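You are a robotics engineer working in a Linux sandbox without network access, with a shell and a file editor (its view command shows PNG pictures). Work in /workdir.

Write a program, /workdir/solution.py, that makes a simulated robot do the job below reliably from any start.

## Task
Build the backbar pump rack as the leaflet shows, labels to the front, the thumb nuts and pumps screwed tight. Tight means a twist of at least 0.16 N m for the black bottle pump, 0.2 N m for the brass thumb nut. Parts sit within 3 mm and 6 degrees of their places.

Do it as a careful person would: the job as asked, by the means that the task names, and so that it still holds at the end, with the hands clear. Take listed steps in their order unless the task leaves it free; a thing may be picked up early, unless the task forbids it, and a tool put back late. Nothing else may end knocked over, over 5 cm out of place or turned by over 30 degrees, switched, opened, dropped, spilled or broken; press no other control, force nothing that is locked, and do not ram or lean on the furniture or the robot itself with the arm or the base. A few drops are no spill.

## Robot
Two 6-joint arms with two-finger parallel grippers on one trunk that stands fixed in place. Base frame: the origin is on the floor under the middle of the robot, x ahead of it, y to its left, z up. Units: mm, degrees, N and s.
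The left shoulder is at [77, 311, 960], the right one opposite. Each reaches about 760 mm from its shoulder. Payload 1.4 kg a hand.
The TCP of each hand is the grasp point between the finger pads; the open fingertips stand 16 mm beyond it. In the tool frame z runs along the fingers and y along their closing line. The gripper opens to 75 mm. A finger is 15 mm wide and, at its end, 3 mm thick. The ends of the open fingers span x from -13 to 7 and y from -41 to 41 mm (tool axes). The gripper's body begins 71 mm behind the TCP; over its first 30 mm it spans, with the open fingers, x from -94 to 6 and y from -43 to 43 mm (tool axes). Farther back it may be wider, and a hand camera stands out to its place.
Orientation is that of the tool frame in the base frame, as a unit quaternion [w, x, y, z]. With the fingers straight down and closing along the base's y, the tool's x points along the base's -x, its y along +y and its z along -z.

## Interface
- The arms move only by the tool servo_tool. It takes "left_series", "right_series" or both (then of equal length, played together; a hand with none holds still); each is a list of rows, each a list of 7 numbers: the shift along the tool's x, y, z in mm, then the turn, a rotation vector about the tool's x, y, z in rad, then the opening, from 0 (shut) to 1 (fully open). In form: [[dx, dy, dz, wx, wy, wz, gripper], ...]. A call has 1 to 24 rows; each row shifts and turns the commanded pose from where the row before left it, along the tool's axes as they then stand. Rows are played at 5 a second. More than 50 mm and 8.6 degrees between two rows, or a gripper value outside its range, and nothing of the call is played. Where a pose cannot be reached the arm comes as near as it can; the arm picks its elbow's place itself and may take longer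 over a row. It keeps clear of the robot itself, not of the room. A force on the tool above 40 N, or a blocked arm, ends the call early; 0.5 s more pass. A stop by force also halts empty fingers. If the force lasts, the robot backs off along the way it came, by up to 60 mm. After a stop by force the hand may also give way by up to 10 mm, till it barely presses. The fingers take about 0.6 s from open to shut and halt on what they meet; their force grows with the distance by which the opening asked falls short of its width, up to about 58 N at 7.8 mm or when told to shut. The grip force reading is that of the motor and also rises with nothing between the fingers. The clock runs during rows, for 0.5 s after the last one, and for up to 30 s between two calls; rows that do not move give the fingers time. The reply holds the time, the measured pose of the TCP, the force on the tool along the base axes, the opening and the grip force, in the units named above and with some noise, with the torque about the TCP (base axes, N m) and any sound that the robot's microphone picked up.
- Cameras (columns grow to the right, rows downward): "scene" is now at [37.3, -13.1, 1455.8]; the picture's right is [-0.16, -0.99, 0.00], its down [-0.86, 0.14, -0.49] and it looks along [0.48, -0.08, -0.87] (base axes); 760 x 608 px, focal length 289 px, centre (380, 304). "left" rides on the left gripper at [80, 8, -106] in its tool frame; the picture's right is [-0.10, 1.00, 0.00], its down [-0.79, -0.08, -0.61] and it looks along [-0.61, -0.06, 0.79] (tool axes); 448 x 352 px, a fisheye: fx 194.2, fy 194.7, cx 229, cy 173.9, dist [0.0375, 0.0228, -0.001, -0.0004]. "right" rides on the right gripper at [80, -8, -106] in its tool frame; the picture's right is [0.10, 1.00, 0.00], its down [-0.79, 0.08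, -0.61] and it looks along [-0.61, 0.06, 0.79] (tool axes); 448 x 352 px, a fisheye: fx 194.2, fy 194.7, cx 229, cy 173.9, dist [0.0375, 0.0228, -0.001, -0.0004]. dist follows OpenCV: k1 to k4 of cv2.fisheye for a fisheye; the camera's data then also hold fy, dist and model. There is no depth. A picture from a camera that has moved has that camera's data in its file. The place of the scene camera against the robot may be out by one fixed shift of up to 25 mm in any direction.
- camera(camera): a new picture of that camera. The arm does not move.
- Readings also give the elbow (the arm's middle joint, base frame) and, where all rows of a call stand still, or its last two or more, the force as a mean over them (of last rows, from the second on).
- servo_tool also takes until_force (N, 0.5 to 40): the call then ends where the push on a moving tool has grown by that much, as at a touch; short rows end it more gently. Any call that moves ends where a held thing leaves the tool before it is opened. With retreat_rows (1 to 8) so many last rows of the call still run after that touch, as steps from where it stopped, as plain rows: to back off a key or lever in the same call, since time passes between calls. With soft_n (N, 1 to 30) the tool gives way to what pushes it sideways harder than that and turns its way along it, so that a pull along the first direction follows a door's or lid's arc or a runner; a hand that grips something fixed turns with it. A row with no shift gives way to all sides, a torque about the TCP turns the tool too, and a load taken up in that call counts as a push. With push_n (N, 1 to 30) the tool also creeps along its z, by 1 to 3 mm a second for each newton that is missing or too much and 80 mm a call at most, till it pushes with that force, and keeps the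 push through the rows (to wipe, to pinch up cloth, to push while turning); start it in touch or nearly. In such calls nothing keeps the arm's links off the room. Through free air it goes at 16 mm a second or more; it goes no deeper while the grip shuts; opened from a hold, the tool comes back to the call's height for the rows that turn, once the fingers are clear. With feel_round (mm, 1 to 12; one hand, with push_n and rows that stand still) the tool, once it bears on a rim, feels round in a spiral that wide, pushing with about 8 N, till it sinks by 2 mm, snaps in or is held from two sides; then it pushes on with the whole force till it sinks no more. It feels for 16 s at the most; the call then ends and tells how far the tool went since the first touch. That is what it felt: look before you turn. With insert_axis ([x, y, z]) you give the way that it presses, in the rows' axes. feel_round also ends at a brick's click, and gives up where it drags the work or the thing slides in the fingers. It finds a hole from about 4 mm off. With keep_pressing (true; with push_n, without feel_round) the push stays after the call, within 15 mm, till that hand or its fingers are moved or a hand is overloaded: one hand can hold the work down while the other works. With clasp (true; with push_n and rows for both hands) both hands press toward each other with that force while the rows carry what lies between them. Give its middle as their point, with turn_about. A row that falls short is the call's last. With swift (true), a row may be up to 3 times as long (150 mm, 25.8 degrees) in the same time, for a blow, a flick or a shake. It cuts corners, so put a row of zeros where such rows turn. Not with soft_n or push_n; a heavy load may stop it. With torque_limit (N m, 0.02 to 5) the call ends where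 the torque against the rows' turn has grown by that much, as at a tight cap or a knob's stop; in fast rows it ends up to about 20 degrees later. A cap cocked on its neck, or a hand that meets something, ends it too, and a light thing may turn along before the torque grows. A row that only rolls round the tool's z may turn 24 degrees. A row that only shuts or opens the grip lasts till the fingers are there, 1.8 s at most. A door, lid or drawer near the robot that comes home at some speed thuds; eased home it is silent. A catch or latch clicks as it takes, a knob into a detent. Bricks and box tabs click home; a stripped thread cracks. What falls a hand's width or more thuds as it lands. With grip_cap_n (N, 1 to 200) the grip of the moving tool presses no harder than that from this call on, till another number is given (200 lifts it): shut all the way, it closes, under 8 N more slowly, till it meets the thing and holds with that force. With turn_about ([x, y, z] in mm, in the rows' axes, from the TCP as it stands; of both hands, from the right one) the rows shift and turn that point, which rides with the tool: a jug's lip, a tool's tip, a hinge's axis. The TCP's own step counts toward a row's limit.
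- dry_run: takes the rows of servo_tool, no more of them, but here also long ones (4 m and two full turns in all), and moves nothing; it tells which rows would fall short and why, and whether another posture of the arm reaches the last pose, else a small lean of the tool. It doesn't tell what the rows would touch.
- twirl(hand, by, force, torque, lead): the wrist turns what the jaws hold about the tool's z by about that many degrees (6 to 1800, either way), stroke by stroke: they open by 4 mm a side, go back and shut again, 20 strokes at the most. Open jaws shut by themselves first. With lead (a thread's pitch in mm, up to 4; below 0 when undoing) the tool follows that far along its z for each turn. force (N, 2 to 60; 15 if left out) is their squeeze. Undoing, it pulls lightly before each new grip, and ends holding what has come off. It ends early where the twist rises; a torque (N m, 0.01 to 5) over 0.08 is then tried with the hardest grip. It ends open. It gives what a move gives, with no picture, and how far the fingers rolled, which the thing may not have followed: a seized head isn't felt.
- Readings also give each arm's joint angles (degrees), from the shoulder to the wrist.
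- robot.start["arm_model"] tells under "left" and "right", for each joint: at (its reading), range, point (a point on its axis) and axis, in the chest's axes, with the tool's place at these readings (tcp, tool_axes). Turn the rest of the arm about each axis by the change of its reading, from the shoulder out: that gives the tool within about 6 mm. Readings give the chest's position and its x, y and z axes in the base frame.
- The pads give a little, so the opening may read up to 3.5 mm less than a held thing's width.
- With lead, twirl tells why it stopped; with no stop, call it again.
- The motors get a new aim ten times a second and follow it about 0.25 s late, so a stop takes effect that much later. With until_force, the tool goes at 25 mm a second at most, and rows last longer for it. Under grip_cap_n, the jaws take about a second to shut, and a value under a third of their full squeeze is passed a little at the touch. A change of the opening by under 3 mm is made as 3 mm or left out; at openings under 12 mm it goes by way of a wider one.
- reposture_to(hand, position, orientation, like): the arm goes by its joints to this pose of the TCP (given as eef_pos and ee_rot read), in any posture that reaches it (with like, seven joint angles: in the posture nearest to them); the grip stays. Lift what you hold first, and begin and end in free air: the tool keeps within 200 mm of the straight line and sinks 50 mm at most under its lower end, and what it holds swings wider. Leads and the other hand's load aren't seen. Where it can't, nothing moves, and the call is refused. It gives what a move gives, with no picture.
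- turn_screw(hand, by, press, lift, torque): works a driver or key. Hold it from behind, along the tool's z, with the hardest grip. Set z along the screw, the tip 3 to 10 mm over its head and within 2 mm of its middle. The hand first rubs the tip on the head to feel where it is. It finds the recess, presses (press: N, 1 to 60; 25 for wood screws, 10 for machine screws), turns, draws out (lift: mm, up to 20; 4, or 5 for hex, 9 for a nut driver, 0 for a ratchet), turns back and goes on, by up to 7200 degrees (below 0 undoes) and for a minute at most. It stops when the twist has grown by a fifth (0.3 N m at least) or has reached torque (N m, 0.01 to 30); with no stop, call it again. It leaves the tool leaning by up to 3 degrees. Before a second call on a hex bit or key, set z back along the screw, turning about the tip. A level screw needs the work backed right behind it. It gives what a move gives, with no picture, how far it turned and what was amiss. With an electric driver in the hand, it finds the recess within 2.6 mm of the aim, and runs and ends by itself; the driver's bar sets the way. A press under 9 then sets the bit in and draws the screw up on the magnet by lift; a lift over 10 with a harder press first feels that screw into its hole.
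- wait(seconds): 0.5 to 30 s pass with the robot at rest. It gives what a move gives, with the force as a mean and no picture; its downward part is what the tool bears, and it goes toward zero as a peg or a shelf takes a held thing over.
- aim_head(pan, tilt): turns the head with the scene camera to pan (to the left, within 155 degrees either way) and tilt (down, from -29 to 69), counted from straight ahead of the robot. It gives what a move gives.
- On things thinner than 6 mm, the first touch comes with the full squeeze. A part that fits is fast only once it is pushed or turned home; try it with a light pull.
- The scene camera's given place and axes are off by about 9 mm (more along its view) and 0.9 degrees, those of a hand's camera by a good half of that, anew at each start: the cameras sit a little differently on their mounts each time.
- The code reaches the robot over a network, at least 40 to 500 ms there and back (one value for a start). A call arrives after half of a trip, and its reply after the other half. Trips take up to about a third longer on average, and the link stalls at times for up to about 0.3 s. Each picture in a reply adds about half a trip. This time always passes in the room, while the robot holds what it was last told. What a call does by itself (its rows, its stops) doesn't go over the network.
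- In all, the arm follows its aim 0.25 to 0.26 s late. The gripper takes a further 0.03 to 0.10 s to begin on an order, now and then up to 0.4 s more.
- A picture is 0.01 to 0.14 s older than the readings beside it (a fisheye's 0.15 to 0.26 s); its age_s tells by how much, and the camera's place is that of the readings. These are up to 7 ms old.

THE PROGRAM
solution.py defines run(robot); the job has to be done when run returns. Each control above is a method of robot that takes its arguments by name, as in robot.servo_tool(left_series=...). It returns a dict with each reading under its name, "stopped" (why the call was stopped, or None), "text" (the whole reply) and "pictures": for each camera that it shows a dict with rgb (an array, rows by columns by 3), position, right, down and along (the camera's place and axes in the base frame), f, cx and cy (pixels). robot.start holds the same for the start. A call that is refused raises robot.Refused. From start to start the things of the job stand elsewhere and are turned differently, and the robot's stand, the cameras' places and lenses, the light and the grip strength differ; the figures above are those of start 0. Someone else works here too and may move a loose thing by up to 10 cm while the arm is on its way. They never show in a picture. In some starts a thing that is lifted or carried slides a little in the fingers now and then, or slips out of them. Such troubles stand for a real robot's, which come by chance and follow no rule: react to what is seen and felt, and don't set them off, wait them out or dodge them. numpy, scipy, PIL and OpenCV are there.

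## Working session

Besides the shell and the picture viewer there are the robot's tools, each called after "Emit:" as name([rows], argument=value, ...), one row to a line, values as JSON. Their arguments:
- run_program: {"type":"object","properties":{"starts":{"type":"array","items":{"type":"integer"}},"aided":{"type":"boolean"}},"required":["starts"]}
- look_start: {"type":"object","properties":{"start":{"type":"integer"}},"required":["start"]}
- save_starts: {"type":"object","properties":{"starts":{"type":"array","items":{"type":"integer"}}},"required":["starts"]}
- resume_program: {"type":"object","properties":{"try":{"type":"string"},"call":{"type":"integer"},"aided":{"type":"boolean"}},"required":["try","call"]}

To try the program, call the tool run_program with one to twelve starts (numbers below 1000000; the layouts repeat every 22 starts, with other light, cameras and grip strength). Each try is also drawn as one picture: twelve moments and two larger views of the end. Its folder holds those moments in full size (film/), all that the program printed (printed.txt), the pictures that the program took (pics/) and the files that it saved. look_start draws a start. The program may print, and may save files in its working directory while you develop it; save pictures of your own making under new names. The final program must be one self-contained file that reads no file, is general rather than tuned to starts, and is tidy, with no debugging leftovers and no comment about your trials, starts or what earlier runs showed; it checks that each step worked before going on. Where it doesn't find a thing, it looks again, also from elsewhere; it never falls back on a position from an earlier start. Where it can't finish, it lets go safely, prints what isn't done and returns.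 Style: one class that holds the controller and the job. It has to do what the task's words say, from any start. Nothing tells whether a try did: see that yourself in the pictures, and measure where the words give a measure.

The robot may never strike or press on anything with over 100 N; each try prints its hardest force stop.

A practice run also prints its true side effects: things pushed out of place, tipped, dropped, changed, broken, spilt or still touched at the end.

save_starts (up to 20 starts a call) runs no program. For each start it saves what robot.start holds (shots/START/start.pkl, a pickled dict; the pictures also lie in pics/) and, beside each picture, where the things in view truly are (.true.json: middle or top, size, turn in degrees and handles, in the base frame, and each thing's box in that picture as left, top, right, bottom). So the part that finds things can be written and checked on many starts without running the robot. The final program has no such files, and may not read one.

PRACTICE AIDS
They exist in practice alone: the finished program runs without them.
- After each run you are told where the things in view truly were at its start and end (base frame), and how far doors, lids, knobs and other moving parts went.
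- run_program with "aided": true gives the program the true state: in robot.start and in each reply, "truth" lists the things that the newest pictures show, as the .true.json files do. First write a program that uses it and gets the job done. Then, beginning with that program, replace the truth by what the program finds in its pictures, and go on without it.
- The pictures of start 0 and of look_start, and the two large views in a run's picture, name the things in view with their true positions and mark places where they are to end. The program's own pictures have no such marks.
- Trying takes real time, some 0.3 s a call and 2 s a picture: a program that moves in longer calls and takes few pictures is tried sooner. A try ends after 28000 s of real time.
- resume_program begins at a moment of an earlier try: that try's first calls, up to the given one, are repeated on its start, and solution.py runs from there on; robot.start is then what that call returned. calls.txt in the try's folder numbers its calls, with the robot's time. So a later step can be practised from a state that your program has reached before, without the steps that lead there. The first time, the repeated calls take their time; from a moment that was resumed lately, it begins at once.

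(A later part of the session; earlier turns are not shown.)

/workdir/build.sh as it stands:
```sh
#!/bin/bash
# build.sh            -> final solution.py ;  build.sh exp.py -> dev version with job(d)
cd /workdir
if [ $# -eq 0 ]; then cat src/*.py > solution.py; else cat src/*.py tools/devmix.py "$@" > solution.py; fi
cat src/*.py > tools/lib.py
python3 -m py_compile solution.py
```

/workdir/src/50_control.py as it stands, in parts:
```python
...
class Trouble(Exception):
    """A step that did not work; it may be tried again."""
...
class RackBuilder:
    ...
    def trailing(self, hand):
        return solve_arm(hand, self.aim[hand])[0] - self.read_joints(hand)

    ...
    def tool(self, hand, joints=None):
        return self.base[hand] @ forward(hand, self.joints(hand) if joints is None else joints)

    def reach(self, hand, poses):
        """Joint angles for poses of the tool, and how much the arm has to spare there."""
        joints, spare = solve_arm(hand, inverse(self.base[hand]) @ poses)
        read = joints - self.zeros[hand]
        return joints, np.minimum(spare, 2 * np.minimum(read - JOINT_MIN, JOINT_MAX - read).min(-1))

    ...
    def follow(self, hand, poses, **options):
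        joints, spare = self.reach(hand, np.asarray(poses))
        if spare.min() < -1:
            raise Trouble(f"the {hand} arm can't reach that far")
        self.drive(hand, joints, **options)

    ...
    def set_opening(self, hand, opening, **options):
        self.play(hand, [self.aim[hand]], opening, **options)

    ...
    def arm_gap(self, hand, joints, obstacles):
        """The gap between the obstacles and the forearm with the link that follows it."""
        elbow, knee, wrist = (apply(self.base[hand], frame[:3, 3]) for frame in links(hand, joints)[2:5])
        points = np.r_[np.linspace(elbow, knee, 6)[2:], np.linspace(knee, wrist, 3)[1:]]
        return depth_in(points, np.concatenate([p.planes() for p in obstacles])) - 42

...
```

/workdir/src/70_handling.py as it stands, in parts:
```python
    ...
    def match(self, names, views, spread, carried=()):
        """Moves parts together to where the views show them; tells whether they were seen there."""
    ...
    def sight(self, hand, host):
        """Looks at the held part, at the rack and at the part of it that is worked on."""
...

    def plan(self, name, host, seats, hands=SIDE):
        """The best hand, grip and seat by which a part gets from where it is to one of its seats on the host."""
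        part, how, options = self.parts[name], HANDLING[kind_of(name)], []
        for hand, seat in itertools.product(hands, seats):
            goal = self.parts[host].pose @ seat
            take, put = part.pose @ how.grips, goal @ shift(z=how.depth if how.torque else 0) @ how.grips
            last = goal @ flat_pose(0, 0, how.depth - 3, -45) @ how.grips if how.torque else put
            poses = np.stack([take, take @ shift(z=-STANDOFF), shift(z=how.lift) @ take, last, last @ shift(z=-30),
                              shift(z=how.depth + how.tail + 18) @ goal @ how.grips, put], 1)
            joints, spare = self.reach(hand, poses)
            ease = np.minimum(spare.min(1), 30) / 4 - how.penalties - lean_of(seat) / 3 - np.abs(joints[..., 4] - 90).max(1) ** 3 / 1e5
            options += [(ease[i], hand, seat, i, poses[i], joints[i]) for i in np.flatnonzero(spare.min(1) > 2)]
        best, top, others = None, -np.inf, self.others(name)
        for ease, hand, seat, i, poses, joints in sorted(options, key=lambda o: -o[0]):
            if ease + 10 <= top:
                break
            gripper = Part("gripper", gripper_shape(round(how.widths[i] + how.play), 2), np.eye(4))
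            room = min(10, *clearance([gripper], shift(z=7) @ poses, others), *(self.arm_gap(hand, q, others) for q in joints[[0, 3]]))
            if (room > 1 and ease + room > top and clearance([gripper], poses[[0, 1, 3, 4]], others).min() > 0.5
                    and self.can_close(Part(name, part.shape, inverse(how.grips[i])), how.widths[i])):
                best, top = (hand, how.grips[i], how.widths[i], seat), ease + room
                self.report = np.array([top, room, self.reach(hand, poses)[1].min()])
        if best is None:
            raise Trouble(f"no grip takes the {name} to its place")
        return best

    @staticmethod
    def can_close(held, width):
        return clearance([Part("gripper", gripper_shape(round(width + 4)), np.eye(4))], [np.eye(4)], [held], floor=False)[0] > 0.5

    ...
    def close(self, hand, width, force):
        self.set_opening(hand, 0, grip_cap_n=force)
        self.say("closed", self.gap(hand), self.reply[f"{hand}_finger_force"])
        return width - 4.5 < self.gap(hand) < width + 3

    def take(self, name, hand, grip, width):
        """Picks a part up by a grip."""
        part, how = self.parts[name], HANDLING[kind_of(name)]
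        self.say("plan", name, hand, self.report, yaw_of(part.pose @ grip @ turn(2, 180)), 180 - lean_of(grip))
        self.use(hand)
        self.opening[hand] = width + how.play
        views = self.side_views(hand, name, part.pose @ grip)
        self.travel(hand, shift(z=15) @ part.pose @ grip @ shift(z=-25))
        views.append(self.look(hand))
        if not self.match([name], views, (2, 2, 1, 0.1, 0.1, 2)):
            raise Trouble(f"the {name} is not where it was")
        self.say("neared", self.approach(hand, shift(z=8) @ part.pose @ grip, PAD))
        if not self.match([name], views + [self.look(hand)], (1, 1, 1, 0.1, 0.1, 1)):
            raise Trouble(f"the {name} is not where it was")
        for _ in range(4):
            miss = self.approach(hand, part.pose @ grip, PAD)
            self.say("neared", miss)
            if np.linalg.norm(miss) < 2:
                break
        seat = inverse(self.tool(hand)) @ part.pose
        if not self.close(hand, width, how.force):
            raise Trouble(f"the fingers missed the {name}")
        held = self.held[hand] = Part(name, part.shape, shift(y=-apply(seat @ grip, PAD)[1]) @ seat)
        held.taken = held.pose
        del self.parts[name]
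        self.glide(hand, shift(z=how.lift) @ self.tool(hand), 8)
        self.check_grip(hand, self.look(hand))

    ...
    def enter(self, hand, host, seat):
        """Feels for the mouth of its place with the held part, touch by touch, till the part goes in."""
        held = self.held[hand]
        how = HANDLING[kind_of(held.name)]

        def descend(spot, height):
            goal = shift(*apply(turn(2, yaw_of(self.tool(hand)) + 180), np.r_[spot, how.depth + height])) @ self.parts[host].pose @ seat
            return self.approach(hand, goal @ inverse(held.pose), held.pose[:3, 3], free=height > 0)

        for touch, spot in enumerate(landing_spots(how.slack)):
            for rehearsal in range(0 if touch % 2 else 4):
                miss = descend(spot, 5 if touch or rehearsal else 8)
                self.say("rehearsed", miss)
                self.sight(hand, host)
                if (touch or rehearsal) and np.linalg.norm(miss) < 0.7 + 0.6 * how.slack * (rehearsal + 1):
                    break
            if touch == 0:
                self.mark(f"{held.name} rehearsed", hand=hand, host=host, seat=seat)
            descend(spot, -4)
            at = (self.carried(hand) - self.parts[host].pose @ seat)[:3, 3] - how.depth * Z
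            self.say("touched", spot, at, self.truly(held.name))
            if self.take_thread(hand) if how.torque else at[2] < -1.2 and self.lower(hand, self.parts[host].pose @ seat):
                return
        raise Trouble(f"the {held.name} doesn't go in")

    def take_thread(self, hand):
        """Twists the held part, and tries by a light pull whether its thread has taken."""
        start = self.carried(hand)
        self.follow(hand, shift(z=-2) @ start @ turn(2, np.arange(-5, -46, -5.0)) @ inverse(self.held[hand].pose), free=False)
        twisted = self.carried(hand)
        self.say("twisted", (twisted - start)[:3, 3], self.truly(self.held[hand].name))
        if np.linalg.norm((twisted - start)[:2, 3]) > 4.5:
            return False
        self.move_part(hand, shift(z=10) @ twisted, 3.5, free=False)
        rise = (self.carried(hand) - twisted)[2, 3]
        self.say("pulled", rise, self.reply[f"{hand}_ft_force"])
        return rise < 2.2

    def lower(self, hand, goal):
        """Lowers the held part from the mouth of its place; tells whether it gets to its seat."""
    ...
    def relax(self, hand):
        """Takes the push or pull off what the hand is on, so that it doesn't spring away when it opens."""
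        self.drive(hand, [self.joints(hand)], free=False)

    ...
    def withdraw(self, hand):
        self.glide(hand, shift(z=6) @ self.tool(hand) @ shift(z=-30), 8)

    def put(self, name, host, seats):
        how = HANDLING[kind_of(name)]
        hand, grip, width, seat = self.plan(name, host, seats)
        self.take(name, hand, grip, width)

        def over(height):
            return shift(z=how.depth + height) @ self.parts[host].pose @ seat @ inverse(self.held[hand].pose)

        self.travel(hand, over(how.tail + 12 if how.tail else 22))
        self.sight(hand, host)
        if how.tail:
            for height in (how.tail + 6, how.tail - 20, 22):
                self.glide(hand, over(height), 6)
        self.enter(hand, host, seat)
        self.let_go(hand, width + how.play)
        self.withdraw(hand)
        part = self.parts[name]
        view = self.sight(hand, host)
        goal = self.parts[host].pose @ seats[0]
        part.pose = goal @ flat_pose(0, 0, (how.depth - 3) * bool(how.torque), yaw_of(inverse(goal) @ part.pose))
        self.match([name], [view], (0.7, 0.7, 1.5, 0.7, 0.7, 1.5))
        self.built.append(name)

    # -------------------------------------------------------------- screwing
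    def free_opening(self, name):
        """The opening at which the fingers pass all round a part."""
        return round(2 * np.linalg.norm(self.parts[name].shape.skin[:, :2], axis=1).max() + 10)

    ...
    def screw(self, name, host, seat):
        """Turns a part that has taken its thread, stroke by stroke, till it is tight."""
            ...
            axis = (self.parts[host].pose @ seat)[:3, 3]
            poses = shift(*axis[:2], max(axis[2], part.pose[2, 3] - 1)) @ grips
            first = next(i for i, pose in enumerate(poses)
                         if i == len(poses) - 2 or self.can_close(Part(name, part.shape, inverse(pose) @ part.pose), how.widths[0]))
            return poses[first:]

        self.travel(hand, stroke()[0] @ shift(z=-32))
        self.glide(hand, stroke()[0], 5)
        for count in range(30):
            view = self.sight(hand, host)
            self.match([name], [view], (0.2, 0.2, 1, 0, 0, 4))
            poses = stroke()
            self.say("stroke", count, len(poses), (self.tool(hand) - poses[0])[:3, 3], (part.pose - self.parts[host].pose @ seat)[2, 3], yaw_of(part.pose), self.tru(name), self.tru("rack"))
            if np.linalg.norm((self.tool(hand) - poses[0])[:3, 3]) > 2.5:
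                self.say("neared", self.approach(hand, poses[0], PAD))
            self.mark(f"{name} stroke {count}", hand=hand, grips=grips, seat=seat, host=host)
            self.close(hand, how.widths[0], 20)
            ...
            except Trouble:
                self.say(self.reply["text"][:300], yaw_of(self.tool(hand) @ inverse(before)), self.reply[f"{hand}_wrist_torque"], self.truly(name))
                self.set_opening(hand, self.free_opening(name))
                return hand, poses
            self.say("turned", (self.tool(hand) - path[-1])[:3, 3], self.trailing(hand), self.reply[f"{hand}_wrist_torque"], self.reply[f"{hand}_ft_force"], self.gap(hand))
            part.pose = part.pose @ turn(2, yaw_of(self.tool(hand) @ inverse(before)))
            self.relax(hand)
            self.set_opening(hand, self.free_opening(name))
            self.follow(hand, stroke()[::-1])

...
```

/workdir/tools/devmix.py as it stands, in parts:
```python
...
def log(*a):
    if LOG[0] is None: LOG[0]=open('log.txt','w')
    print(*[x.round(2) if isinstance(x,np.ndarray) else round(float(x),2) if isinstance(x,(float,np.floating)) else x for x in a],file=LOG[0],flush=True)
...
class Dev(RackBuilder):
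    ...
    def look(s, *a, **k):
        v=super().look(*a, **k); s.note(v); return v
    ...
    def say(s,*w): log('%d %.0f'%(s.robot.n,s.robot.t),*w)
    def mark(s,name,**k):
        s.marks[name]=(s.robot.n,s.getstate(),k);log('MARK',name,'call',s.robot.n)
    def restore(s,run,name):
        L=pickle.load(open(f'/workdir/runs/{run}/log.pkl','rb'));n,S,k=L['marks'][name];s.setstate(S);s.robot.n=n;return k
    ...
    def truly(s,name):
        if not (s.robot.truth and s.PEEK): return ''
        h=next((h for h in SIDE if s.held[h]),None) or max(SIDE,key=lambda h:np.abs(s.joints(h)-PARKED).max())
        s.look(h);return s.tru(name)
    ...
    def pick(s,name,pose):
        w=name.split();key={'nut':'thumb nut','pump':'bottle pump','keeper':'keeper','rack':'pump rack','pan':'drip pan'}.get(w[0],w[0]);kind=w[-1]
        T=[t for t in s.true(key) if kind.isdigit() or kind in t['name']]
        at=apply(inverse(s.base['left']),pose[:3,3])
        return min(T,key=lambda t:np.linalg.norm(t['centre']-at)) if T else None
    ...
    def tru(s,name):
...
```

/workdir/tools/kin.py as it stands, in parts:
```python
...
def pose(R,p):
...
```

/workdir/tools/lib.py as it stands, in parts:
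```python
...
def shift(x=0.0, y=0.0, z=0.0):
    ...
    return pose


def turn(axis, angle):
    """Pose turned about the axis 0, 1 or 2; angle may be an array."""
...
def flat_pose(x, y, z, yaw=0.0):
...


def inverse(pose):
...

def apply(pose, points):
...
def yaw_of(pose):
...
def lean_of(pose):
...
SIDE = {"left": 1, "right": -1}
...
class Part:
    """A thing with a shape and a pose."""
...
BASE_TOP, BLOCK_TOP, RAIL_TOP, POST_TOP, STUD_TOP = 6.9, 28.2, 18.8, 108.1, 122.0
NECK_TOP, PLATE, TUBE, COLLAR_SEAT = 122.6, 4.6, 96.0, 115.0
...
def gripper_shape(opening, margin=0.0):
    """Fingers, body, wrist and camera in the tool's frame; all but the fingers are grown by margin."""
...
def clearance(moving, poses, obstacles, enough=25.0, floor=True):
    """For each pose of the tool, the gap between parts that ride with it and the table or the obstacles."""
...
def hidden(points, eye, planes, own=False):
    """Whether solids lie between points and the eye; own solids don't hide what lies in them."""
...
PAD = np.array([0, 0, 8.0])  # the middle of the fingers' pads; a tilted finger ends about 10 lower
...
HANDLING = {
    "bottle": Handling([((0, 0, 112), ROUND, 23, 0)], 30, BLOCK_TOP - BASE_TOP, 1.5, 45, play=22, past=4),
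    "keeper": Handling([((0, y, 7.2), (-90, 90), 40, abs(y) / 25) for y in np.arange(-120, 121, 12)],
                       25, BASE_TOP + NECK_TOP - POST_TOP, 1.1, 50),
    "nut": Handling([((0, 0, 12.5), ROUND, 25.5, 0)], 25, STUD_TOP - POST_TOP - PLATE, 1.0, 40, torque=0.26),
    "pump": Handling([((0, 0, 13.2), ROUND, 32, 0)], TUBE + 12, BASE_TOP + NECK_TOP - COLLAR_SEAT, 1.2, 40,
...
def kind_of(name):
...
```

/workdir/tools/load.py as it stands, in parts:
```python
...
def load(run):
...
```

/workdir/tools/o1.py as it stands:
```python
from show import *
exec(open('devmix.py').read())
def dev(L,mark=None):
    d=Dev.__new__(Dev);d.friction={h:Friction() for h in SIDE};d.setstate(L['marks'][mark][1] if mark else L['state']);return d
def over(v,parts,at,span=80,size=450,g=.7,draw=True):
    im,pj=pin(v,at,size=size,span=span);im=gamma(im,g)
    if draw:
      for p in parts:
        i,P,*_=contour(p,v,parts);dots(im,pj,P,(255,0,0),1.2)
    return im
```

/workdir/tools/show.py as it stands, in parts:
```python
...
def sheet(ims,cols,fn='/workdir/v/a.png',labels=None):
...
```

Emit:
resume_program(try="013_start1", call=142, aided=true)

```text
start 1: the program crashed; ended at 612 s after 176 calls; force stops 0; side effects: pump holder is still touched; picture: runs/024_start1/film.png
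truly, at the start (base frame, mm): purple backbar bottle middle [544.0, 145.0, 801.0], turned -5.0 degrees; purple name tag middle [352.0, 23.0, 763.0], turned -97.0 degrees; orange backbar bottle middle [641.0, 284.0, 801.0], turned -100.0 degrees; orange name tag middle [343.0, -48.0, 763.0], turned -97.0 degrees; green backbar bottle middle [446.0, 326.0, 801.0], turned -152.0 degrees; green name tag middle [360.0, 95.0, 763.0], turned -97.0 degrees; white keeper plate middle [421.0, -215.0, 756.0], turned -2.0 degrees; black drip pan middle [566.0, -313.0, 748.0], turned 2.0 degrees; steel drip grate middle [507.0, -420.0, 752.0], turned -7.0 degrees; black bottle pump middle [379.0, 248.0, 816.0], turned -90.0 degrees; black bottle pump middle [454.0, 248.0, 816.0], turned -90.0 degrees; black bottle pump middle [529.0, 248.0, 816.0], turned -90.0 degrees; brass thumb nut middle [301.0, -325.0, 746.0], turned -99.0 degrees; brass thumb nut middle [356.0, -314.0, 746.0], turned -72.0 degrees; wooden plate rest middle [421.0, -215.0, 747.0], turned -92.0 degrees; small yellow t-shirt middle [438.0, 558.0, 770.0], its own corners (two of the hem, then the upper outer ends) [[422.0, 593.0, 748.0], [420.0, 566.0, 741.0], [352.0, 501.0, 741.0], [538.0, 587.0, 741.0]], the middle of its top edge [463.0, 516.0, 741.0], 21% lying open
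truly, at the end (base frame, mm): purple backbar bottle middle [516.0, 36.0, 809.0], turned -90.0 degrees; purple name tag middle [352.0, 23.0, 763.0], turned -97.0 degrees; orange backbar bottle middle [516.0, -36.0, 809.0], turned -91.0 degrees; orange name tag middle [343.0, -48.0, 763.0], turned -97.0 degrees; green backbar bottle middle [516.0, -108.0, 809.0], turned 89.0 degrees; green name tag middle [360.0, 95.0, 763.0], turned -97.0 degrees; white keeper plate middle [515.0, -35.0, 850.0], turned 90.0 degrees; black drip pan middle [566.0, -313.0, 748.0], turned 2.0 degrees; steel drip grate middle [507.0, -420.0, 752.0], turned -7.0 degrees; black bottle pump middle [379.0, 248.0, 816.0], turned -90.0 degrees; black bottle pump middle [454.0, 248.0, 816.0], turned -90.0 degrees; black bottle pump middle [529.0, 248.0, 816.0], turned -90.0 degrees; brass thumb nut middle [515.0, -159.0, 859.0], turned -103.0 degrees; brass thumb nut middle [356.0, -314.0, 746.0], turned -72.0 degrees; wooden tag holder middle [352.0, 23.0, 748.0], turned -97.0 degrees; steel pump rack middle [473.0, -35.0, 801.0], turned -90.0 degrees
Traceback (most recent call last):
  File "solution.py", line 1635, in run
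    try: job(d)
         ~~~^^^
  File "solution.py", line 1643, in job
    d.put(name,host,list(seat@turn(2,np.arange(0,360,30))));d.mark(name+' on',seat=seat)
    ~~~~~^^^^^^^^^^^^^^^^^^^^^^^^^^^^^^^^^^^^^^^^^^^^^^^^^^
  File "solution.py", line 1459, in put
    self.take(name, hand, grip, width)
    ~~~~~~~~~^^^^^^^^^^^^^^^^^^^^^^^^^
  File "solution.py", line 1381, in take
    raise Trouble(f"the fingers missed the {name}")
<run_path>.Trouble: the fingers missed the pump 1
```

```bash
cd /workdir; cut -c1-210 runs/024*/log.txt | head -150
```

```text
147 250 plan nut 1 right [15.67  8.81 30.1 ] -52.49 40.0
153 262 match nut 1 3 [0.63] 99.0 [ 1.81  0.58 -0.09 -0.   -0.    0.  ] [0.29 0.32 0.36]
154 266 neared [-1.33 -0.1  -0.16]
155 266 match nut 1 4 [0.59] 124.6 [ 0.12  0.17  0.13 -0.   -0.01  0.  ] [0.26 0.28 0.28]
156 269 neared [-1.57 -0.21 -0.04]
157 271 closed 24.7 35.7
159 272 in hand nut 1 0.53 24.35 [ 0.04 -0.1   0.13  0.01  0.46  0.  ] [0.4  0.29 0.23 0.57 1.29 0.6 ] 24.7
161 276 in hand nut 1 0.53 24.44 [ 0.03 -0.11  0.17  0.04  0.48  0.  ] [0.4  0.29 0.22 0.57 1.21 0.6 ] 24.7
161 276 match rack 1 [0.57 0.84 0.49 0.35 0.43] 379.7 [ 1.01 -1.18  0.17 -0.08  0.08  0.04] [0.21 0.15 0.14]
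   ERR nut 1 [2.1 1.1 0.3] tilt 1 0.2 az 8 rack [474.0, -35.0, 801.0] -90.0
162 280 rehearsed [ 0.88 -0.13  0.57]
163 280 in hand nut 1 0.53 24.6 [ 0.03 -0.1   0.14  0.    0.33  0.  ] [0.4  0.28 0.22 0.57 1.23 0.6 ] 24.7
163 280 match rack 1 [0.54 0.81 0.49 0.3  0.45] 362.66 [-0.95  1.98  0.01 -0.05  0.04  0.23] [0.21 0.15 0.13]
   ERR nut 1 [2.5 0.6 0.2] tilt 0 0.1 az 7 rack [474.0, -35.0, 801.0] -90.0
164 283 rehearsed [ 0.11 -0.43  0.25]
165 283 in hand nut 1 0.53 24.71 [ 0.03 -0.1   0.13  0.05  0.18  0.  ] [0.4  0.28 0.22 0.57 1.18 0.6 ] 24.7
165 283 match rack 1 [0.57 0.8  0.5  0.3  0.36] 360.41 [ 0.16 -0.1   0.36  0.01  0.02 -0.04] [0.21 0.15 0.13]
   ERR nut 1 [ 2.8  0.5 -0.2] tilt 0 0.1 az 8 rack [474.0, -35.0, 801.0] -90.0
MARK nut 1 rehearsed call 165
167 286 touched [-1.  0.] [ 1.36 -2.21 -0.22] <520 -159 869 y-39 t1>
169 289 twisted [ 2.11  0.37 -0.03] <522 -160 869 y-85 t1>
170 290 pulled 4.14 [0.1, 0.3, -2.1]
172 294 touched [-1.  0.] [ 2.79  0.8  -0.23] <521 -156 869 y-39 t0>
174 297 twisted [ 2.55  0.47 -0.07] <524 -157 869 y-84 t1>
175 299 pulled 4.65 [0.0, -1.1, -2.5]
176 303 rehearsed [ 0.09 -0.28  0.27]
177 303 in hand nut 1 0.57 27.25 [ 0.04 -0.09  0.03  0.02  0.06  0.  ] [0.4  0.27 0.22 0.57 1.16 0.6 ] 24.7
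177 303 match rack 1 [0.6  0.82 0.47 0.28 0.4 ] 371.26 [-0.31  0.55 -0.08  0.01  0.03  0.02] [0.21 0.14 0.13]
   ERR nut 1 [2.4 0.3 0.4] tilt 1 0.1 az 8 rack [474.0, -35.0, 801.0] -90.0
179 306 touched [-2.5  0. ] [-1.37 -1.59 -3.15] <517 -158 865 y-39 t0>
181 309 twisted [-0.02  1.16 -0.18] <517 -158 865 y-83 t0>
182 311 pulled 0.62 [-1.5, -2.3, -8.5]
186 314 match rack 1 [0.6  0.68 0.   0.34 0.47] 185.89 [-1.06 -0.53  0.56  0.    0.01 -0.47] [0.34 0.18 0.21]
186 314 match nut 1 1 [0.62] 38.96 [-0.47 -0.04 -0.73 -0.08 -0.1   0.  ] [0.46 0.55 0.36]
MARK nut 1 on call 186
190 324 match rack 1 [0.78 0.8  0.48 0.46 0.3  0.66] 412.53 [ 0.13 -0.1  -0.84 -0.07 -0.14 -0.06] [0.15 0.27 0.19]
190 324 match nut 1 1 [0.66] 40.42 [-0.07 -0.    0.    0.   -0.   -0.  ] [0.14 0.19 0.21]
190 324 stroke 0 19 [ 0.34  1.08 -0.74] 5.57 14.73 <516 -158 865 y-83 t0> <473 -35 801 y-90 t0>
MARK nut 1 stroke 0 call 190
191 326 closed 25.1 16.7
192 330 turned [-0.25 -1.45  1.07] [ 0.24  1.3  -1.28  1.22  0.29  0.72] [0.02, 0.02, 0.05] [-7.2, -2.9, 0.0] 25.0
196 337 match rack 1 [0.79 0.69 0.45 0.36 0.35 0.68] 399.05 [-0.23 -0.87 -0.53  0.02 -0.   -0.08] [0.15 0.27 0.19]
196 337 match nut 1 1 [0.67] 41.08 [ 0.01  0.02 -0.04 -0.    0.    0.  ] [0.19 0.15 0.21]
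196 337 stroke 1 19 [-1.12 -0.81  0.43] 5.53 -120.09 <516 -158 865 y142 t0> <473 -35 801 y-90 t0>
MARK nut 1 stroke 1 call 196
197 339 closed 25.0 16.8
198 344 turned [0.32 0.52 1.28] [ 0.2   1.51 -1.35  1.33  0.29  0.42] [0.04, 0.03, 0.04] [-3.6, -3.6, 0.0] 24.8
202 350 match rack 1 [0.75 0.71 0.46 0.37 0.38 0.63] 391.13 [ 0.09  0.32 -0.12  0.04  0.04 -0.03] [0.15 0.28 0.19]
202 350 match nut 1 1 [0.65] 40.16 [-0.04 -0.07 -0.04  0.   -0.    0.  ] [0.19 0.15 0.21]
202 350 stroke 2 19 [-0.81 -0.23 -0.48] 5.49 105.09 <516 -158 865 y11 t0> <473 -35 801 y-90 t0>
MARK nut 1 stroke 2 call 202
203 352 closed 24.3 17.7
204 358 turned [ 0.2  -0.27  1.48] [ 0.28  1.71 -1.77  1.54  0.36  0.9 ] [0.03, 0.13, 0.04] [1.3, -0.2, 0.3] 24.4
208 364 match rack 1 [0.82 0.64 0.49 0.3  0.52 0.63] 410.06 [ 0.03  0.31 -0.25  0.07 -0.08  0.04] [0.15 0.27 0.19]
208 364 match nut 1 1 [0.65] 39.81 [ 0.06  0.   -0.1   0.    0.    0.  ] [0.15 0.19 0.21]
208 364 stroke 3 19 [-0.14 -0.01  0.94] 5.39 -29.48 <516 -159 864 y-123 t0> <473 -35 801 y-90 t0>
MARK nut 1 stroke 3 call 208
209 366 closed 24.8 16.6
210 371 turned [ 0.43 -0.16  1.63] [ 0.22  0.96 -0.35  0.23  0.25  0.62] [0.11, -0.11, 0.03] [-5.1, -1.7, -0.1] 24.7
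214 378 match rack 1 [0.77 0.51 0.56 0.27 0.57 0.66] 384.63 [-0.28  0.51  0.05  0.01 -0.07  0.09] [0.15 0.28 0.19]
214 378 match nut 1 1 [0.66] 39.98 [-0.09  0.05 -0.01 -0.   -0.    0.  ] [0.14 0.19 0.21]
214 378 stroke 4 19 [ 0.92  1.14 -0.53] 5.38 -164.08 <516 -159 864 y100 t0> <473 -35 801 y-90 t0>
MARK nut 1 stroke 4 call 214
215 380 closed 25.1 17.3
216 384 turned [ 1.04 -1.05  1.89] [ 0.2   1.21 -0.87  1.13  0.34  0.73] [0.03, 0.03, 0.06] [0.4, -0.7, 1.5] 25.1
220 391 match rack 1 [0.77 0.55 0.45 0.34 0.59 0.62] 389.17 [-0.01 -0.63 -0.32  0.1   0.05 -0.1 ] [0.15 0.28 0.2 ]
220 391 match nut 1 1 [0.66] 40.35 [ 0.02 -0.09 -0.15  0.   -0.    0.  ] [0.19 0.15 0.21]
220 391 stroke 5 19 [-0.52  0.21  0.15] 5.23 61.21 <516 -159 863 y-34 t0> <473 -35 801 y-90 t0>
MARK nut 1 stroke 5 call 220
221 393 closed 24.8 15.9
222 399 turned [ 1.19 -0.31  1.33] [ 0.21  0.94 -0.53  0.6   0.43  0.48] [0.15, -0.11, 0.06] [-6.5, -3.9, 0.2] 24.2
226 406 match rack 1 [0.76 0.52 0.52 0.25 0.57 0.71] 384.33 [ 0.17  0.34  0.2   0.09 -0.03  0.01] [0.15 0.27 0.19]
226 406 match nut 1 1 [0.75] 44.84 [ 0.05  0.06 -0.12 -0.    0.    0.  ] [0.19 0.15 0.2 ]
226 406 stroke 6 19 [1.13 0.76 0.2 ] 5.1 -73.93 <516 -159 863 y-161 t0> <473 -35 801 y-90 t0>
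MARK nut 1 stroke 6 call 226
227 408 closed 24.8 17.6
228 412 turned [ 0.78 -0.16  1.23] [ 0.09  0.68 -0.1   0.48  0.36  0.31] [0.01, -0.09, 0.08] [-6.1, -2.8, 0.4] 24.6
232 418 match rack 1 [0.75 0.55 0.52 0.27 0.55 0.69] 384.82 [-0.    0.11 -0.08  0.06 -0.04 -0.02] [0.15 0.28 0.19]
232 418 match nut 1 1 [0.72] 43.14 [-0.05 -0.   -0.14 -0.   -0.    0.  ] [0.15 0.19 0.21]
232 418 stroke 7 19 [-2.18 -0.45  0.58] 4.97 150.91 <516 -159 863 y62 t0> <473 -35 801 y-90 t0>
MARK nut 1 stroke 7 call 232
233 421 closed 25.1 17.0
234 426 turned [ 0.64 -0.25  1.21] [ 0.02  1.44 -1.45  1.23  0.2   0.44] [0.06, 0.05, 0.09] [-8.9, -3.4, 0.0] 25.1
238 432 match rack 1 [0.76 0.52 0.51 0.23 0.57 0.63] 377.5 [ 0.18  0.01 -0.12  0.05  0.01 -0.03] [0.15 0.28 0.2 ]
238 432 match nut 1 1 [0.62] 38.12 [ 0.01 -0.03 -0.17  0.   -0.    0.  ] [0.15 0.19 0.21]
238 432 stroke 8 19 [ 0.79 -0.4   0.64] 4.8 16.04 <516 -159 862 y-73 t0> <473 -35 801 y-90 t0>
MARK nut 1 stroke 8 call 238
239 435 closed 25.0 16.7
240 440 turned [ 0.88 -0.39  1.16] [ 0.09  1.05 -0.71  0.68  0.08  0.34] [0.14, -0.09, 0.08] [-3.6, -2.5, -0.8] 24.2
244 446 match rack 1 [0.76 0.5  0.43 0.26 0.6  0.63] 374.96 [-0.49 -0.12 -0.07  0.06  0.05 -0.02] [0.15 0.28 0.2 ]
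244 446 match nut 1 1 [0.66] 39.4 [-0.    0.05 -0.17 -0.    0.   -0.  ] [0.19 0.15 0.21]
244 446 stroke 9 19 [-1.35  1.71  0.05] 4.63 -119.06 <516 -159 862 y162 t0> <473 -35 801 y-90 t0>
MARK nut 1 stroke 9 call 244
245 449 closed 24.6 16.3
246 453 turned [ 1.05 -0.2   1.38] [ 0.    1.59 -1.64  1.35  0.49  0.36] [0.08, -0.05, 0.05] [-6.0, -3.7, -0.1] 24.4
250 459 match rack 1 [0.76 0.52 0.5  0.3  0.56 0.66] 381.81 [ 0.36  0.14  0.08  0.07  0.01 -0.09] [0.15 0.28 0.2 ]
250 459 match nut 1 1 [0.69] 41.39 [-0.02  0.01 -0.23 -0.   -0.    0.  ] [0.19 0.15 0.21]
250 459 stroke 10 19 [ 0.06 -1.52  1.39] 4.4 105.74 <515 -159 862 y23 t0> <473 -35 801 y-90 t0>
MARK nut 1 stroke 10 call 250
251 462 closed 25.0 16.7
252 466 turned [1.17 0.15 1.14] [ 0.06  1.18 -0.71  0.52  0.22  0.41] [-0.04, 0.06, 0.09] [1.3, 0.1, 0.5] 25.0
256 473 match rack 1 [0.76 0.52 0.52 0.27 0.56 0.7 ] 381.5 [ 0.13  0.49  0.14  0.05 -0.03  0.07] [0.15 0.28 0.19]
256 473 match nut 1 1 [0.73] 44.25 [ 0.01 -0.02 -0.18 -0.    0.    0.  ] [0.15 0.19 0.2 ]
256 473 stroke 11 19 [ 0.36  0.45 -0.56] 4.22 -29.07 <515 -159 861 y-113 t0> <473 -35 801 y-90 t0>
MARK nut 1 stroke 11 call 256
257 475 closed 25.1 17.4
258 479 turned [ 0.86 -0.08  1.63] [ 0.03  1.39 -1.17  1.12  0.38  0.62] [0.11, 0.03, 0.04] [1.6, -1.3, -0.2] 25.1
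262 486 match rack 1 [0.76 0.49 0.58 0.26 0.5  0.69] 378.71 [-0.2  -0.53 -0.2   0.04  0.05 -0.05] [0.15 0.28 0.2 ]
262 486 match nut 1 1 [0.72] 44.19 [-0.04  0.03 -0.23 -0.   -0.    0.  ] [0.14 0.19 0.21]
262 486 stroke 12 19 [ 0.8  -0.18  0.02] 3.99 -163.7 <515 -159 861 y114 t0> <473 -35 801 y-90 t0>
MARK nut 1 stroke 12 call 262
263 488 closed 24.4 16.1
264 493 turned [0.87 0.67 1.31] [ 0.05  0.96 -0.58  0.66  0.39  0.61] [0.09, -0.05, 0.05] [-6.7, -3.3, 0.7] 24.2
268 500 match rack 1 [0.76 0.48 0.45 0.19 0.54 0.7 ] 370.44 [ 0.16  0.5   0.38  0.03 -0.01 -0.01] [0.15 0.29 0.21]
268 500 match nut 1 1 [0.76] 45.35 [-0.01 -0.02 -0.15  0.   -0.    0.  ] [0.19 0.15 0.21]
268 500 stroke 13 19 [-0.76  0.37  1.45] 3.84 61.56 <515 -159 861 y-17 t0> <473 -35 801 y-90 t0>
MARK nut 1 stroke 13 call 268
269 502 closed 24.7 16.4
270 506 turned [ 0.8  -0.59  1.14] [ 0.12  1.58 -1.39  1.12  0.47  0.32] [0.06, -0.01, 0.1] [-6.7, -3.8, -0.6] 24.4
274 513 match rack 1 [0.76 0.52 0.5  0.27 0.56 0.72] 378.57 [-0.42  0.43 -0.25  0.07  0.09 -0.01] [0.15 0.29 0.2 ]
274 513 match nut 1 1 [0.77] 46.16 [ 0.03  0.02 -0.27 -0.    0.    0.  ] [0.19 0.15 0.2 ]
274 513 stroke 14 19 [ 0.93 -1.11  0.29] 3.56 -73.59 <515 -159 860 y-155 t0> <473 -35 801 y-90 t0>
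MARK nut 1 stroke 14 call 274
275 515 closed 25.1 17.0
276 519 turned [0.93 0.24 0.98] [ 0.09  1.49 -1.41  1.32  0.37  0.66] [0.03, 0.04, 0.1] [-7.9, -3.4, 0.4] 25.1
280 526 match rack 1 [0.73 0.51 0.52 0.25 0.49 0.61] 364.73 [ 0.37 -0.88 -0.28  0.03 -0.01 -0.05] [0.15 0.28 0.2 ]
280 526 match nut 1 1 [0.67] 40.18 [-0.01  0.01 -0.2   0.   -0.    0.  ] [0.15 0.19 0.22]
280 526 stroke 15 19 [-0.99  1.13  1.55] 3.36 151.42 <515 -159 860 y70 t0> <473 -35 801 y-90 t0>
MARK nut 1 stroke 15 call 280
281 528 closed 25.0 16.8
282 534 turned [ 1.07 -0.13  1.32] [ 0.13  1.85 -1.7   1.62  0.51  1.35] [0.02, 0.07, 0.16] [-4.6, -3.2, 0.3] 24.1
286 540 match rack 1 [0.77 0.5  0.51 0.24 0.5  0.66] 371.03 [-0.19  0.21  0.41  0.02  0.02  0.02] [0.15 0.28 0.2 ]
286 540 match nut 1 1 [0.69] 41.62 [ 0.   -0.02 -0.2   0.   -0.    0.  ] [0.14 0.19 0.21]
286 540 stroke 16 19 [ 0.81  1.17 -0.73] 3.16 17.3 <515 -159 859 y-50 t0> <473 -35 801 y-90 t0>
MARK nut 1 stroke 16 call 286
287 542 closed 25.0 16.5
288 549 turned [ 1.62 -1.04  0.18] [ 0.08  1.34 -1.22  1.51  0.38  1.01] [0.08, 0.0, 0.2] [-5.5, -3.4, 0.1] 25.0
292 555 match rack 1 [0.76 0.46 0.47 0.23 0.53 0.67] 364.19 [-0.12  0.21 -0.12 -0.01 -0.02 -0.01] [0.15 0.29 0.2 ]
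292 555 match nut 1 1 [0.71] 42.44 [ 0.01  0.01 -0.15 -0.   -0.    0.  ] [0.19 0.15 0.21]
292 555 stroke 17 19 [ 0.19 -1.75  0.1 ] 3.0 -117.23 <515 -159 859 y-103 t0> <473 -35 801 y-90 t0>
MARK nut 1 stroke 17 call 292
293 558 closed 24.4 16.5
294 564 turned [ 2.62 -1.55  0.85] [ 0.22  1.14 -0.79  1.18  0.02  1.51] [0.0, 0.04, 0.09] [-2.0, -2.3, 0.9] 25.0
298 571 match rack 1 [0.75 0.44 0.56 0.22 0.46 0.66] 359.43 [ 0.27  0.2   0.34 -0.05 -0.05 -0.01] [0.15 0.28 0.2 ]
298 571 match nut 1 1 [0.68] 40.17 [-0.01  0.01 -0.12 -0.   -0.    0.  ] [0.19 0.15 0.22]
298 571 stroke 18 19 [0.14 0.45 1.56] 2.89 108.47 <515 -159 859 y-103 t0> <473 -35 801 y-90 t0>
MARK nut 1 stroke 18 call 298
299 573 closed 24.4 16.1
   [call 300 stopped: stopped in row 8 (right hand): the torque grew by the amount asked; the commanded pose is now the measured one ['stopped in row 8 (right hand): the torque grew by the amount asked; the com
301 576 time_s: 575.8
```

```bash
cd /workdir; cut -c1-210 runs/024*/log.txt | tail -n +151 | grep -v '^right_\|^left_'; cd tools; cat > o3.py <<'E'
from o1 import *
L=load('024');d=dev(L);V=L['views']
print([(i,v.call) for i,v in enumerate(V)][-8:])
for c in L['calls']:
  if c[0] in (287,288,293,294,299,300,301,302): print(c[0],c[1],len(c[2].get('right_series',[])),c[3]['right_wrist_torque'],c[3]['right_opening'],c[3]['right_finger_force'],c[3]['stopped'])
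ims=[]
for v in V[-4:]:
    ims.append(over(v,[d.parts[n] for n in('pump 1','stand')],d.parts['pump 1'].pose[:3,3]+[0,0,10],span=130,size=450))
v=[v for v in V if v.call==298][0];ims.append(over(v,[d.parts[n] for n in('nut 1','keeper','rack')],d.parts['nut 1'].pose[:3,3],span=70,size=450))
v=[v for v in V if v.call==165][0];ims.append(over(v,[d.parts[n] for n in('keeper','rack')],d.parts['nut 1'].pose[:3,3],span=70,size=450))
sheet(ims,3)
E
rm -f ../v/a.png; python3 o3.py
```

```text
tight <515 -159 859 y-103 t0> [-0.07 -0.    0.03 -0.11 -0.16 -0.14]
MARK nut 1 tight call 303
<515 -159 859 y-103 t0>
306 580 plan pump 1 left [16.08  9.05 49.28] -0.47 45.0
314 604 match pump 1 3 [0.39] 121.23 [ 1.32  1.68 -1.89 -0.   -0.   -0.74] [0.27 0.26 0.31]
315 608 neared [-0.16  1.61 -0.4 ]
316 608 match pump 1 4 [0.37] 136.4 [ 0.06  0.31 -0.83 -0.   -0.01 -0.71] [0.27 0.24 0.24]
317 610 neared [ 0.26 -0.23 -0.17]
318 612 closed 43.7 34.9
cpu 6.2 robot 611.6 calls 318
[(34, 298), (35, 301), (36, 303), (37, 306), (38, 310), (39, 312), (40, 314), (41, 316)]
287 servo_tool 1 [-0.05, -0.11, 0.03] 25.0 16.5 None
288 servo_tool 18 [0.08, 0.0, 0.2] 25.0 22.2 None
293 servo_tool 1 [-0.03, 0.11, -0.02] 24.4 16.5 None
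294 servo_tool 18 [0.0, 0.04, 0.09] 25.0 20.1 None
299 servo_tool 1 [-0.1, 0.07, -0.05] 24.4 16.1 None
300 servo_tool 18 [0.07, -0.06, 0.09] 24.4 18.3 stopped in row 8 (right hand): the torque grew by the amount asked; the commanded pose is now the measured oneTraceback (most recent call last):
  File "/workdir/tools/o3.py", line 5, in <module>
    if c[0] in (287,288,293,294,299,300,301,302): print(c[0],c[1],len(c[2].get('right_series',[])),c[3]['right_wrist_torque'],c[3]['right_opening'],c[3]['right_finger_force'],c[3]['stopped'])
                                                                                                   ~~~~^^^^^^^^^^^^^^^^^^^^^^
KeyError: 'right_wrist_torque'
```

View /workdir/v/a.png

```text
The path /workdir/v/a.png does not exist. Please provide a valid path.
```

```bash
cd /workdir/tools; sed -i 's/287,288,293,294,299,300,301,302/288,/' o3.py; python3 o3.py >/dev/null; cat ../runs/024*/printed.txt | head; ls ../runs/024*
```

```text
Traceback (most recent call last):
  File "solution.py", line 1635, in run
    try: job(d)
         ~~~^^^
  File "solution.py", line 1643, in job
    d.put(name,host,list(seat@turn(2,np.arange(0,360,30))));d.mark(name+' on',seat=seat)
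calls.txt
film
film.png
log.pkl
log.txt
pics
printed.txt
solution.py
```

View /workdir/v/a.png

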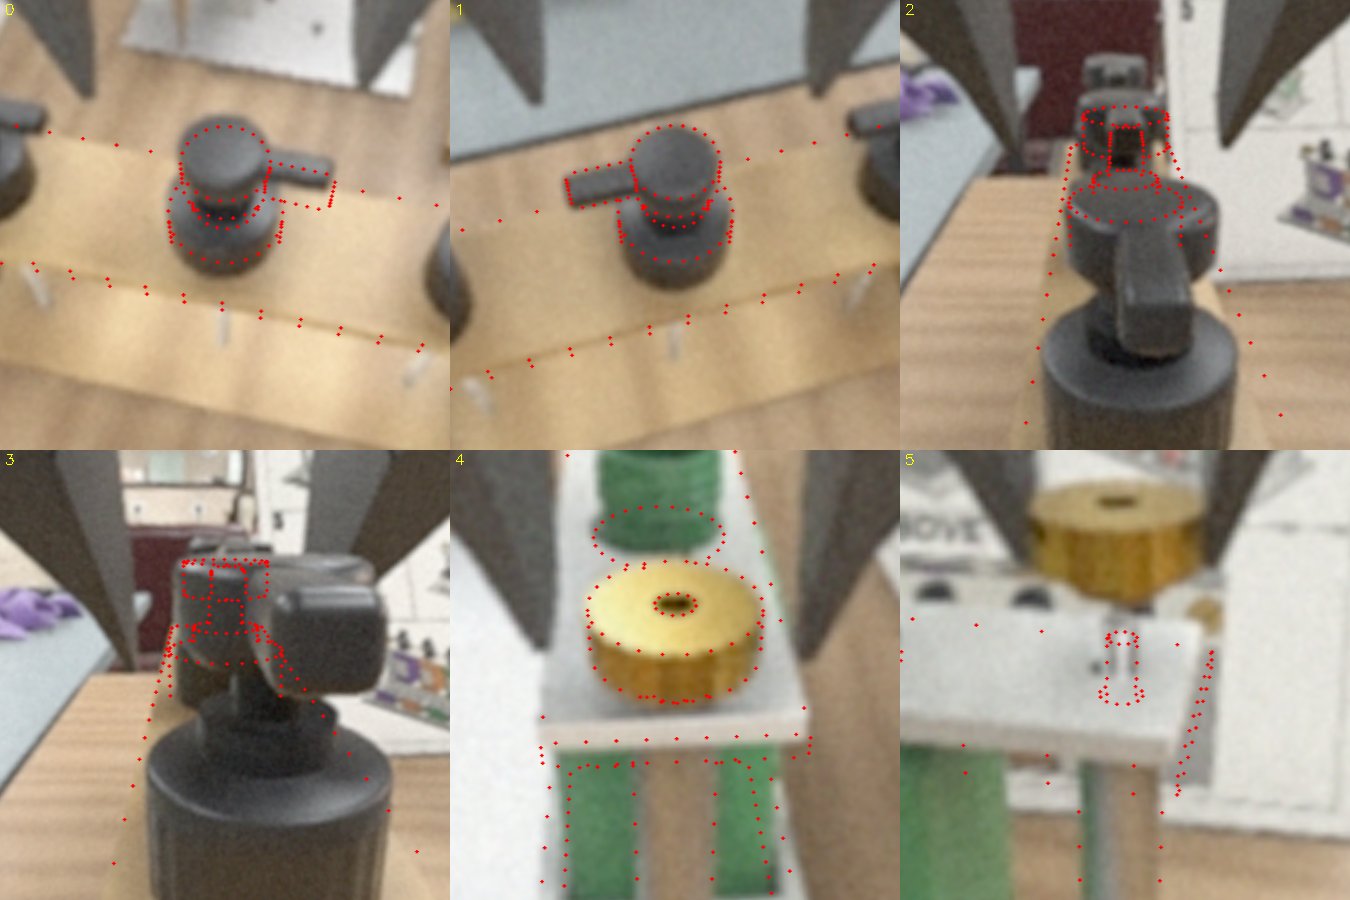

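```bash
cd /workdir
python3 - <<'E'
p='src/70_handling.py';s=open(p).read()
a=s.index('    def plan(');b=s.index('    @staticmethod\n    def can_close')
s=s[:a]+'''    def plan(self, names, host, seats):
        """The best part, hand, grip and seat by which one of some like parts gets to one of its seats on the host."""
        how, options = HANDLING[kind_of(names[0])], []
        for name, hand, seat in itertools.product(names, SIDE, seats):
            goal = self.parts[host].pose @ seat
            take, put = self.parts[name].pose @ how.grips, goal @ shift(z=how.depth if how.torque else 0) @ how.grips
            last = goal @ flat_pose(0, 0, how.depth - 3, -45) @ how.grips if how.torque else put
            poses = np.stack([take, shift(z=15) @ take @ shift(z=-25), shift(z=how.lift) @ take, last, last @ shift(z=-30),
                              shift(z=how.depth + how.tail + 18) @ goal @ how.grips, put], 1)
            joints, spare = self.reach(hand, poses)
            ease = np.minimum(spare.min(1), 30) / 4 - how.penalties - lean_of(seat) / 3 - np.abs(joints[..., 4] - 90).max(1) ** 3 / 1e5
            options += [(ease[i], name, hand, seat, i, poses[i], joints[i]) for i in np.flatnonzero(spare.min(1) > 2)]
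        best, top = None, -np.inf
        for ease, name, hand, seat, i, poses, joints in sorted(options, key=lambda o: -o[0]):
            if ease + 10 <= top:
                break
            others, gripper = self.others(name), Part("gripper", gripper_shape(round(how.widths[i] + how.play), 2), np.eye(4))
            planes = np.concatenate([p.planes() for p in others])
            ease -= 3 * sum(hidden(apply(poses[k], [PAD]), apply(poses[k], self.mount[hand][:3, 3]), planes, own=True)[0] for k in (0, 6))
            if ease + 10 <= top:
                continue
            room = min(10, *clearance([gripper], shift(z=7) @ poses, others), *(self.arm_gap(hand, q, others) for q in joints[[0, 3]]))
            if (room > 1 and ease + room > top and clearance([gripper], poses[[0, 1, 3, 4]], others).min() > 0.5
                    and self.can_close(Part(name, self.parts[name].shape, inverse(how.grips[i])), how.widths[i])):
                best, top = (name, hand, how.grips[i], how.widths[i], seat), ease + room
                self.report = np.array([top, room, self.reach(hand, poses)[1].min()])
        if best is None:
            raise Trouble(f"no grip takes the {names[0]} to its place")
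        return best

'''+s[b:]
s=s.replace('''    def put(self, name, host, seats):
        how = HANDLING[kind_of(name)]
        hand, grip, width, seat = self.plan(name, host, seats)
''','''    def put(self, names, host, seats):
        name, hand, grip, width, seat = self.plan(names, host, seats)
        how = HANDLING[kind_of(name)]
''')
s=s.replace('''        self.match([name], [view], (0.7, 0.7, 1.5, 0.7, 0.7, 1.5))
        self.built.append(name)
''','''        self.match([name], [view], (0.7, 0.7, 1.5, 0.7, 0.7, 1.5))
        return name
''')
s=s.replace("(2, 2, 1, 0.1, 0.1, 2)","(2, 2, 0.5, 0.1, 0.1, 2)").replace("(1, 1, 1, 0.1, 0.1, 1)","(1, 1, 0.4, 0.1, 0.1, 1)")
s=s.replace('''            if self.take_thread(hand) if how.torque else at[2] < -1.2 and self.lower(hand, self.parts[host].pose @ seat):
                return
''','''            if at[2] < -1.2 + 0.12 * touch and np.linalg.norm(at[:2]) < 4.5 + how.slack + 0.1 * touch:
                if self.take_thread(hand) if how.torque else self.lower(hand, self.parts[host].pose @ seat):
                    return
''')
s=s.replace("shift(z=10) @ twisted","shift(z=11) @ twisted")
s=s.replace('''            view = self.sight(hand, host)
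            self.match([name], [view], (0.2, 0.2, 1, 0, 0, 4))
''','''            view = self.sight(hand, host)
            part.pose = flat_pose(*(self.parts[host].pose @ seat)[:2, 3], part.pose[2, 3], yaw_of(part.pose))
            self.match([name], [view], (0.3, 0.3, 1, 0, 0, 4))
''')
open(p,'w').write(s)
E
cat > tools/ex15.py <<'E'
def ramp_test(d,hand,name,forces,grips,seat,host,step=3,n=12):
    for force in forces:
        d.close(hand,0,force);axis=shift(*(d.parts[host].pose@seat)[:3,3]);T=d.tool(hand)
        for k in range(1,n+1):
            d.follow(hand,[axis@turn(2,-step*(k-j))@inverse(axis)@T for j in (.5,0)],free=False)
            log('  ',k*step,round(yaw_of(d.tool(hand)@inverse(T)),1),d.reply[hand+'_wrist_torque'],d.trailing(hand)[3:],d.reply[hand+'_finger_force'],*([d.truly(name),d.tru('rack'),d.tru(host)] if k%4==0 else []))
        d.relax(hand);d.set_opening(hand,d.free_opening(name));d.follow(hand,[axis@turn(2,-step*k)@inverse(axis)@T for k in range(n-2,-1,-2)])
def job(d):
    k=d.restore('024_start1','nut 1 stroke 18');d.PEEK=True;hand=k['hand']
    d.look(hand);log(d.pick('nut 1',d.parts['nut 1'].pose));d.built.remove('nut 1')
    for i in range(2): d.sight(hand,'rack')
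    d.parts['nut 1'].pose=d.parts['rack'].pose@k['seat'];d.built.append('nut 1')
    axis=shift(*d.parts['nut 1'].pose[:3,3]);d.follow(hand,axis@k['grips'][:6])
    ramp_test(d,hand,'nut 1',(20,30,45,200),k['grips'],k['seat'],'rack')
    d.withdraw(hand);d.mark('nut done')
    host,seat='orange bottle',shift(0,0,COLLAR_SEAT-BASE_TOP)
    name=d.put(['pump 1','pump 2','pump 3'],host,list(seat@turn(2,np.arange(0,360,30))));d.mark('pump on',seat=seat,name=name)
    hand,poses=d.screw(name,host,seat);d.look(hand);log('tight',d.tru(name),d.trailing(hand));d.mark('pump tight',hand=hand,poses=poses,seat=seat,name=name)
    ramp_test(d,hand,name,(20,30,45,200),None,seat,host,n=8)
    d.withdraw(hand);d.look(hand);log(d.tru(name))
E
sed -i 's/def mark(s,name,\*\*k):/def mark(s,name,\/,**k):/' tools/devmix.py; sed -i 's/for count in range(30):/for count in range(12):/; s/            self.follow(hand, stroke()\[::-1\])/            self.follow(hand, stroke()[::-1])\n        return hand, poses/' src/70_handling.py
./build.sh tools/ex15.py
```

```text
(no output)
```

Emit:
resume_program(try="024_start1", call=298, aided=true)

```text
start 1: the program ran to its end; ended at 954 s after 241 calls; force stops 0; side effects: none; picture: runs/025_start1/film.png
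truly, at the start (base frame, mm): purple backbar bottle middle [544.0, 145.0, 801.0], turned -5.0 degrees; purple name tag middle [352.0, 23.0, 763.0], turned -97.0 degrees; orange backbar bottle middle [641.0, 284.0, 801.0], turned -100.0 degrees; orange name tag middle [343.0, -48.0, 763.0], turned -97.0 degrees; green backbar bottle middle [446.0, 326.0, 801.0], turned -152.0 degrees; green name tag middle [360.0, 95.0, 763.0], turned -97.0 degrees; white keeper plate middle [421.0, -215.0, 756.0], turned -2.0 degrees; black drip pan middle [566.0, -313.0, 748.0], turned 2.0 degrees; steel drip grate middle [507.0, -420.0, 752.0], turned -7.0 degrees; black bottle pump middle [379.0, 248.0, 816.0], turned -90.0 degrees; black bottle pump middle [454.0, 248.0, 816.0], turned -90.0 degrees; black bottle pump middle [529.0, 248.0, 816.0], turned -90.0 degrees; brass thumb nut middle [301.0, -325.0, 746.0], turned -99.0 degrees; brass thumb nut middle [356.0, -314.0, 746.0], turned -72.0 degrees; wooden plate rest middle [421.0, -215.0, 747.0], turned -92.0 degrees; small yellow t-shirt middle [438.0, 558.0, 770.0], its own corners (two of the hem, then the upper outer ends) [[422.0, 593.0, 748.0], [420.0, 566.0, 741.0], [352.0, 501.0, 741.0], [538.0, 587.0, 741.0]], the middle of its top edge [463.0, 516.0, 741.0], 21% lying open
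truly, at the end (base frame, mm): purple backbar bottle middle [516.0, 36.0, 809.0], turned -90.0 degrees; purple name tag middle [352.0, 23.0, 763.0], turned -97.0 degrees; orange backbar bottle middle [516.0, -36.0, 809.0], turned -92.0 degrees; orange name tag middle [343.0, -48.0, 763.0], turned -97.0 degrees; green backbar bottle middle [515.0, -108.0, 809.0], turned 89.0 degrees; green name tag middle [360.0, 95.0, 763.0], turned -97.0 degrees; white keeper plate middle [516.0, -35.0, 850.0], turned 89.0 degrees; black drip pan middle [566.0, -313.0, 748.0], turned 2.0 degrees; steel drip grate middle [507.0, -420.0, 752.0], turned -7.0 degrees; black bottle pump middle [510.0, -36.0, 830.0], turned -92.0 degrees; black bottle pump middle [454.0, 248.0, 816.0], turned -90.0 degrees; black bottle pump middle [529.0, 248.0, 816.0], turned -90.0 degrees; brass thumb nut middle [515.0, -159.0, 859.0], turned 130.0 degrees; brass thumb nut middle [356.0, -314.0, 746.0], turned -72.0 degrees; steel pump rack middle [473.0, -35.0, 801.0], turned -90.0 degrees; wooden tag holder middle [352.0, 23.0, 748.0], turned -97.0 degrees
```

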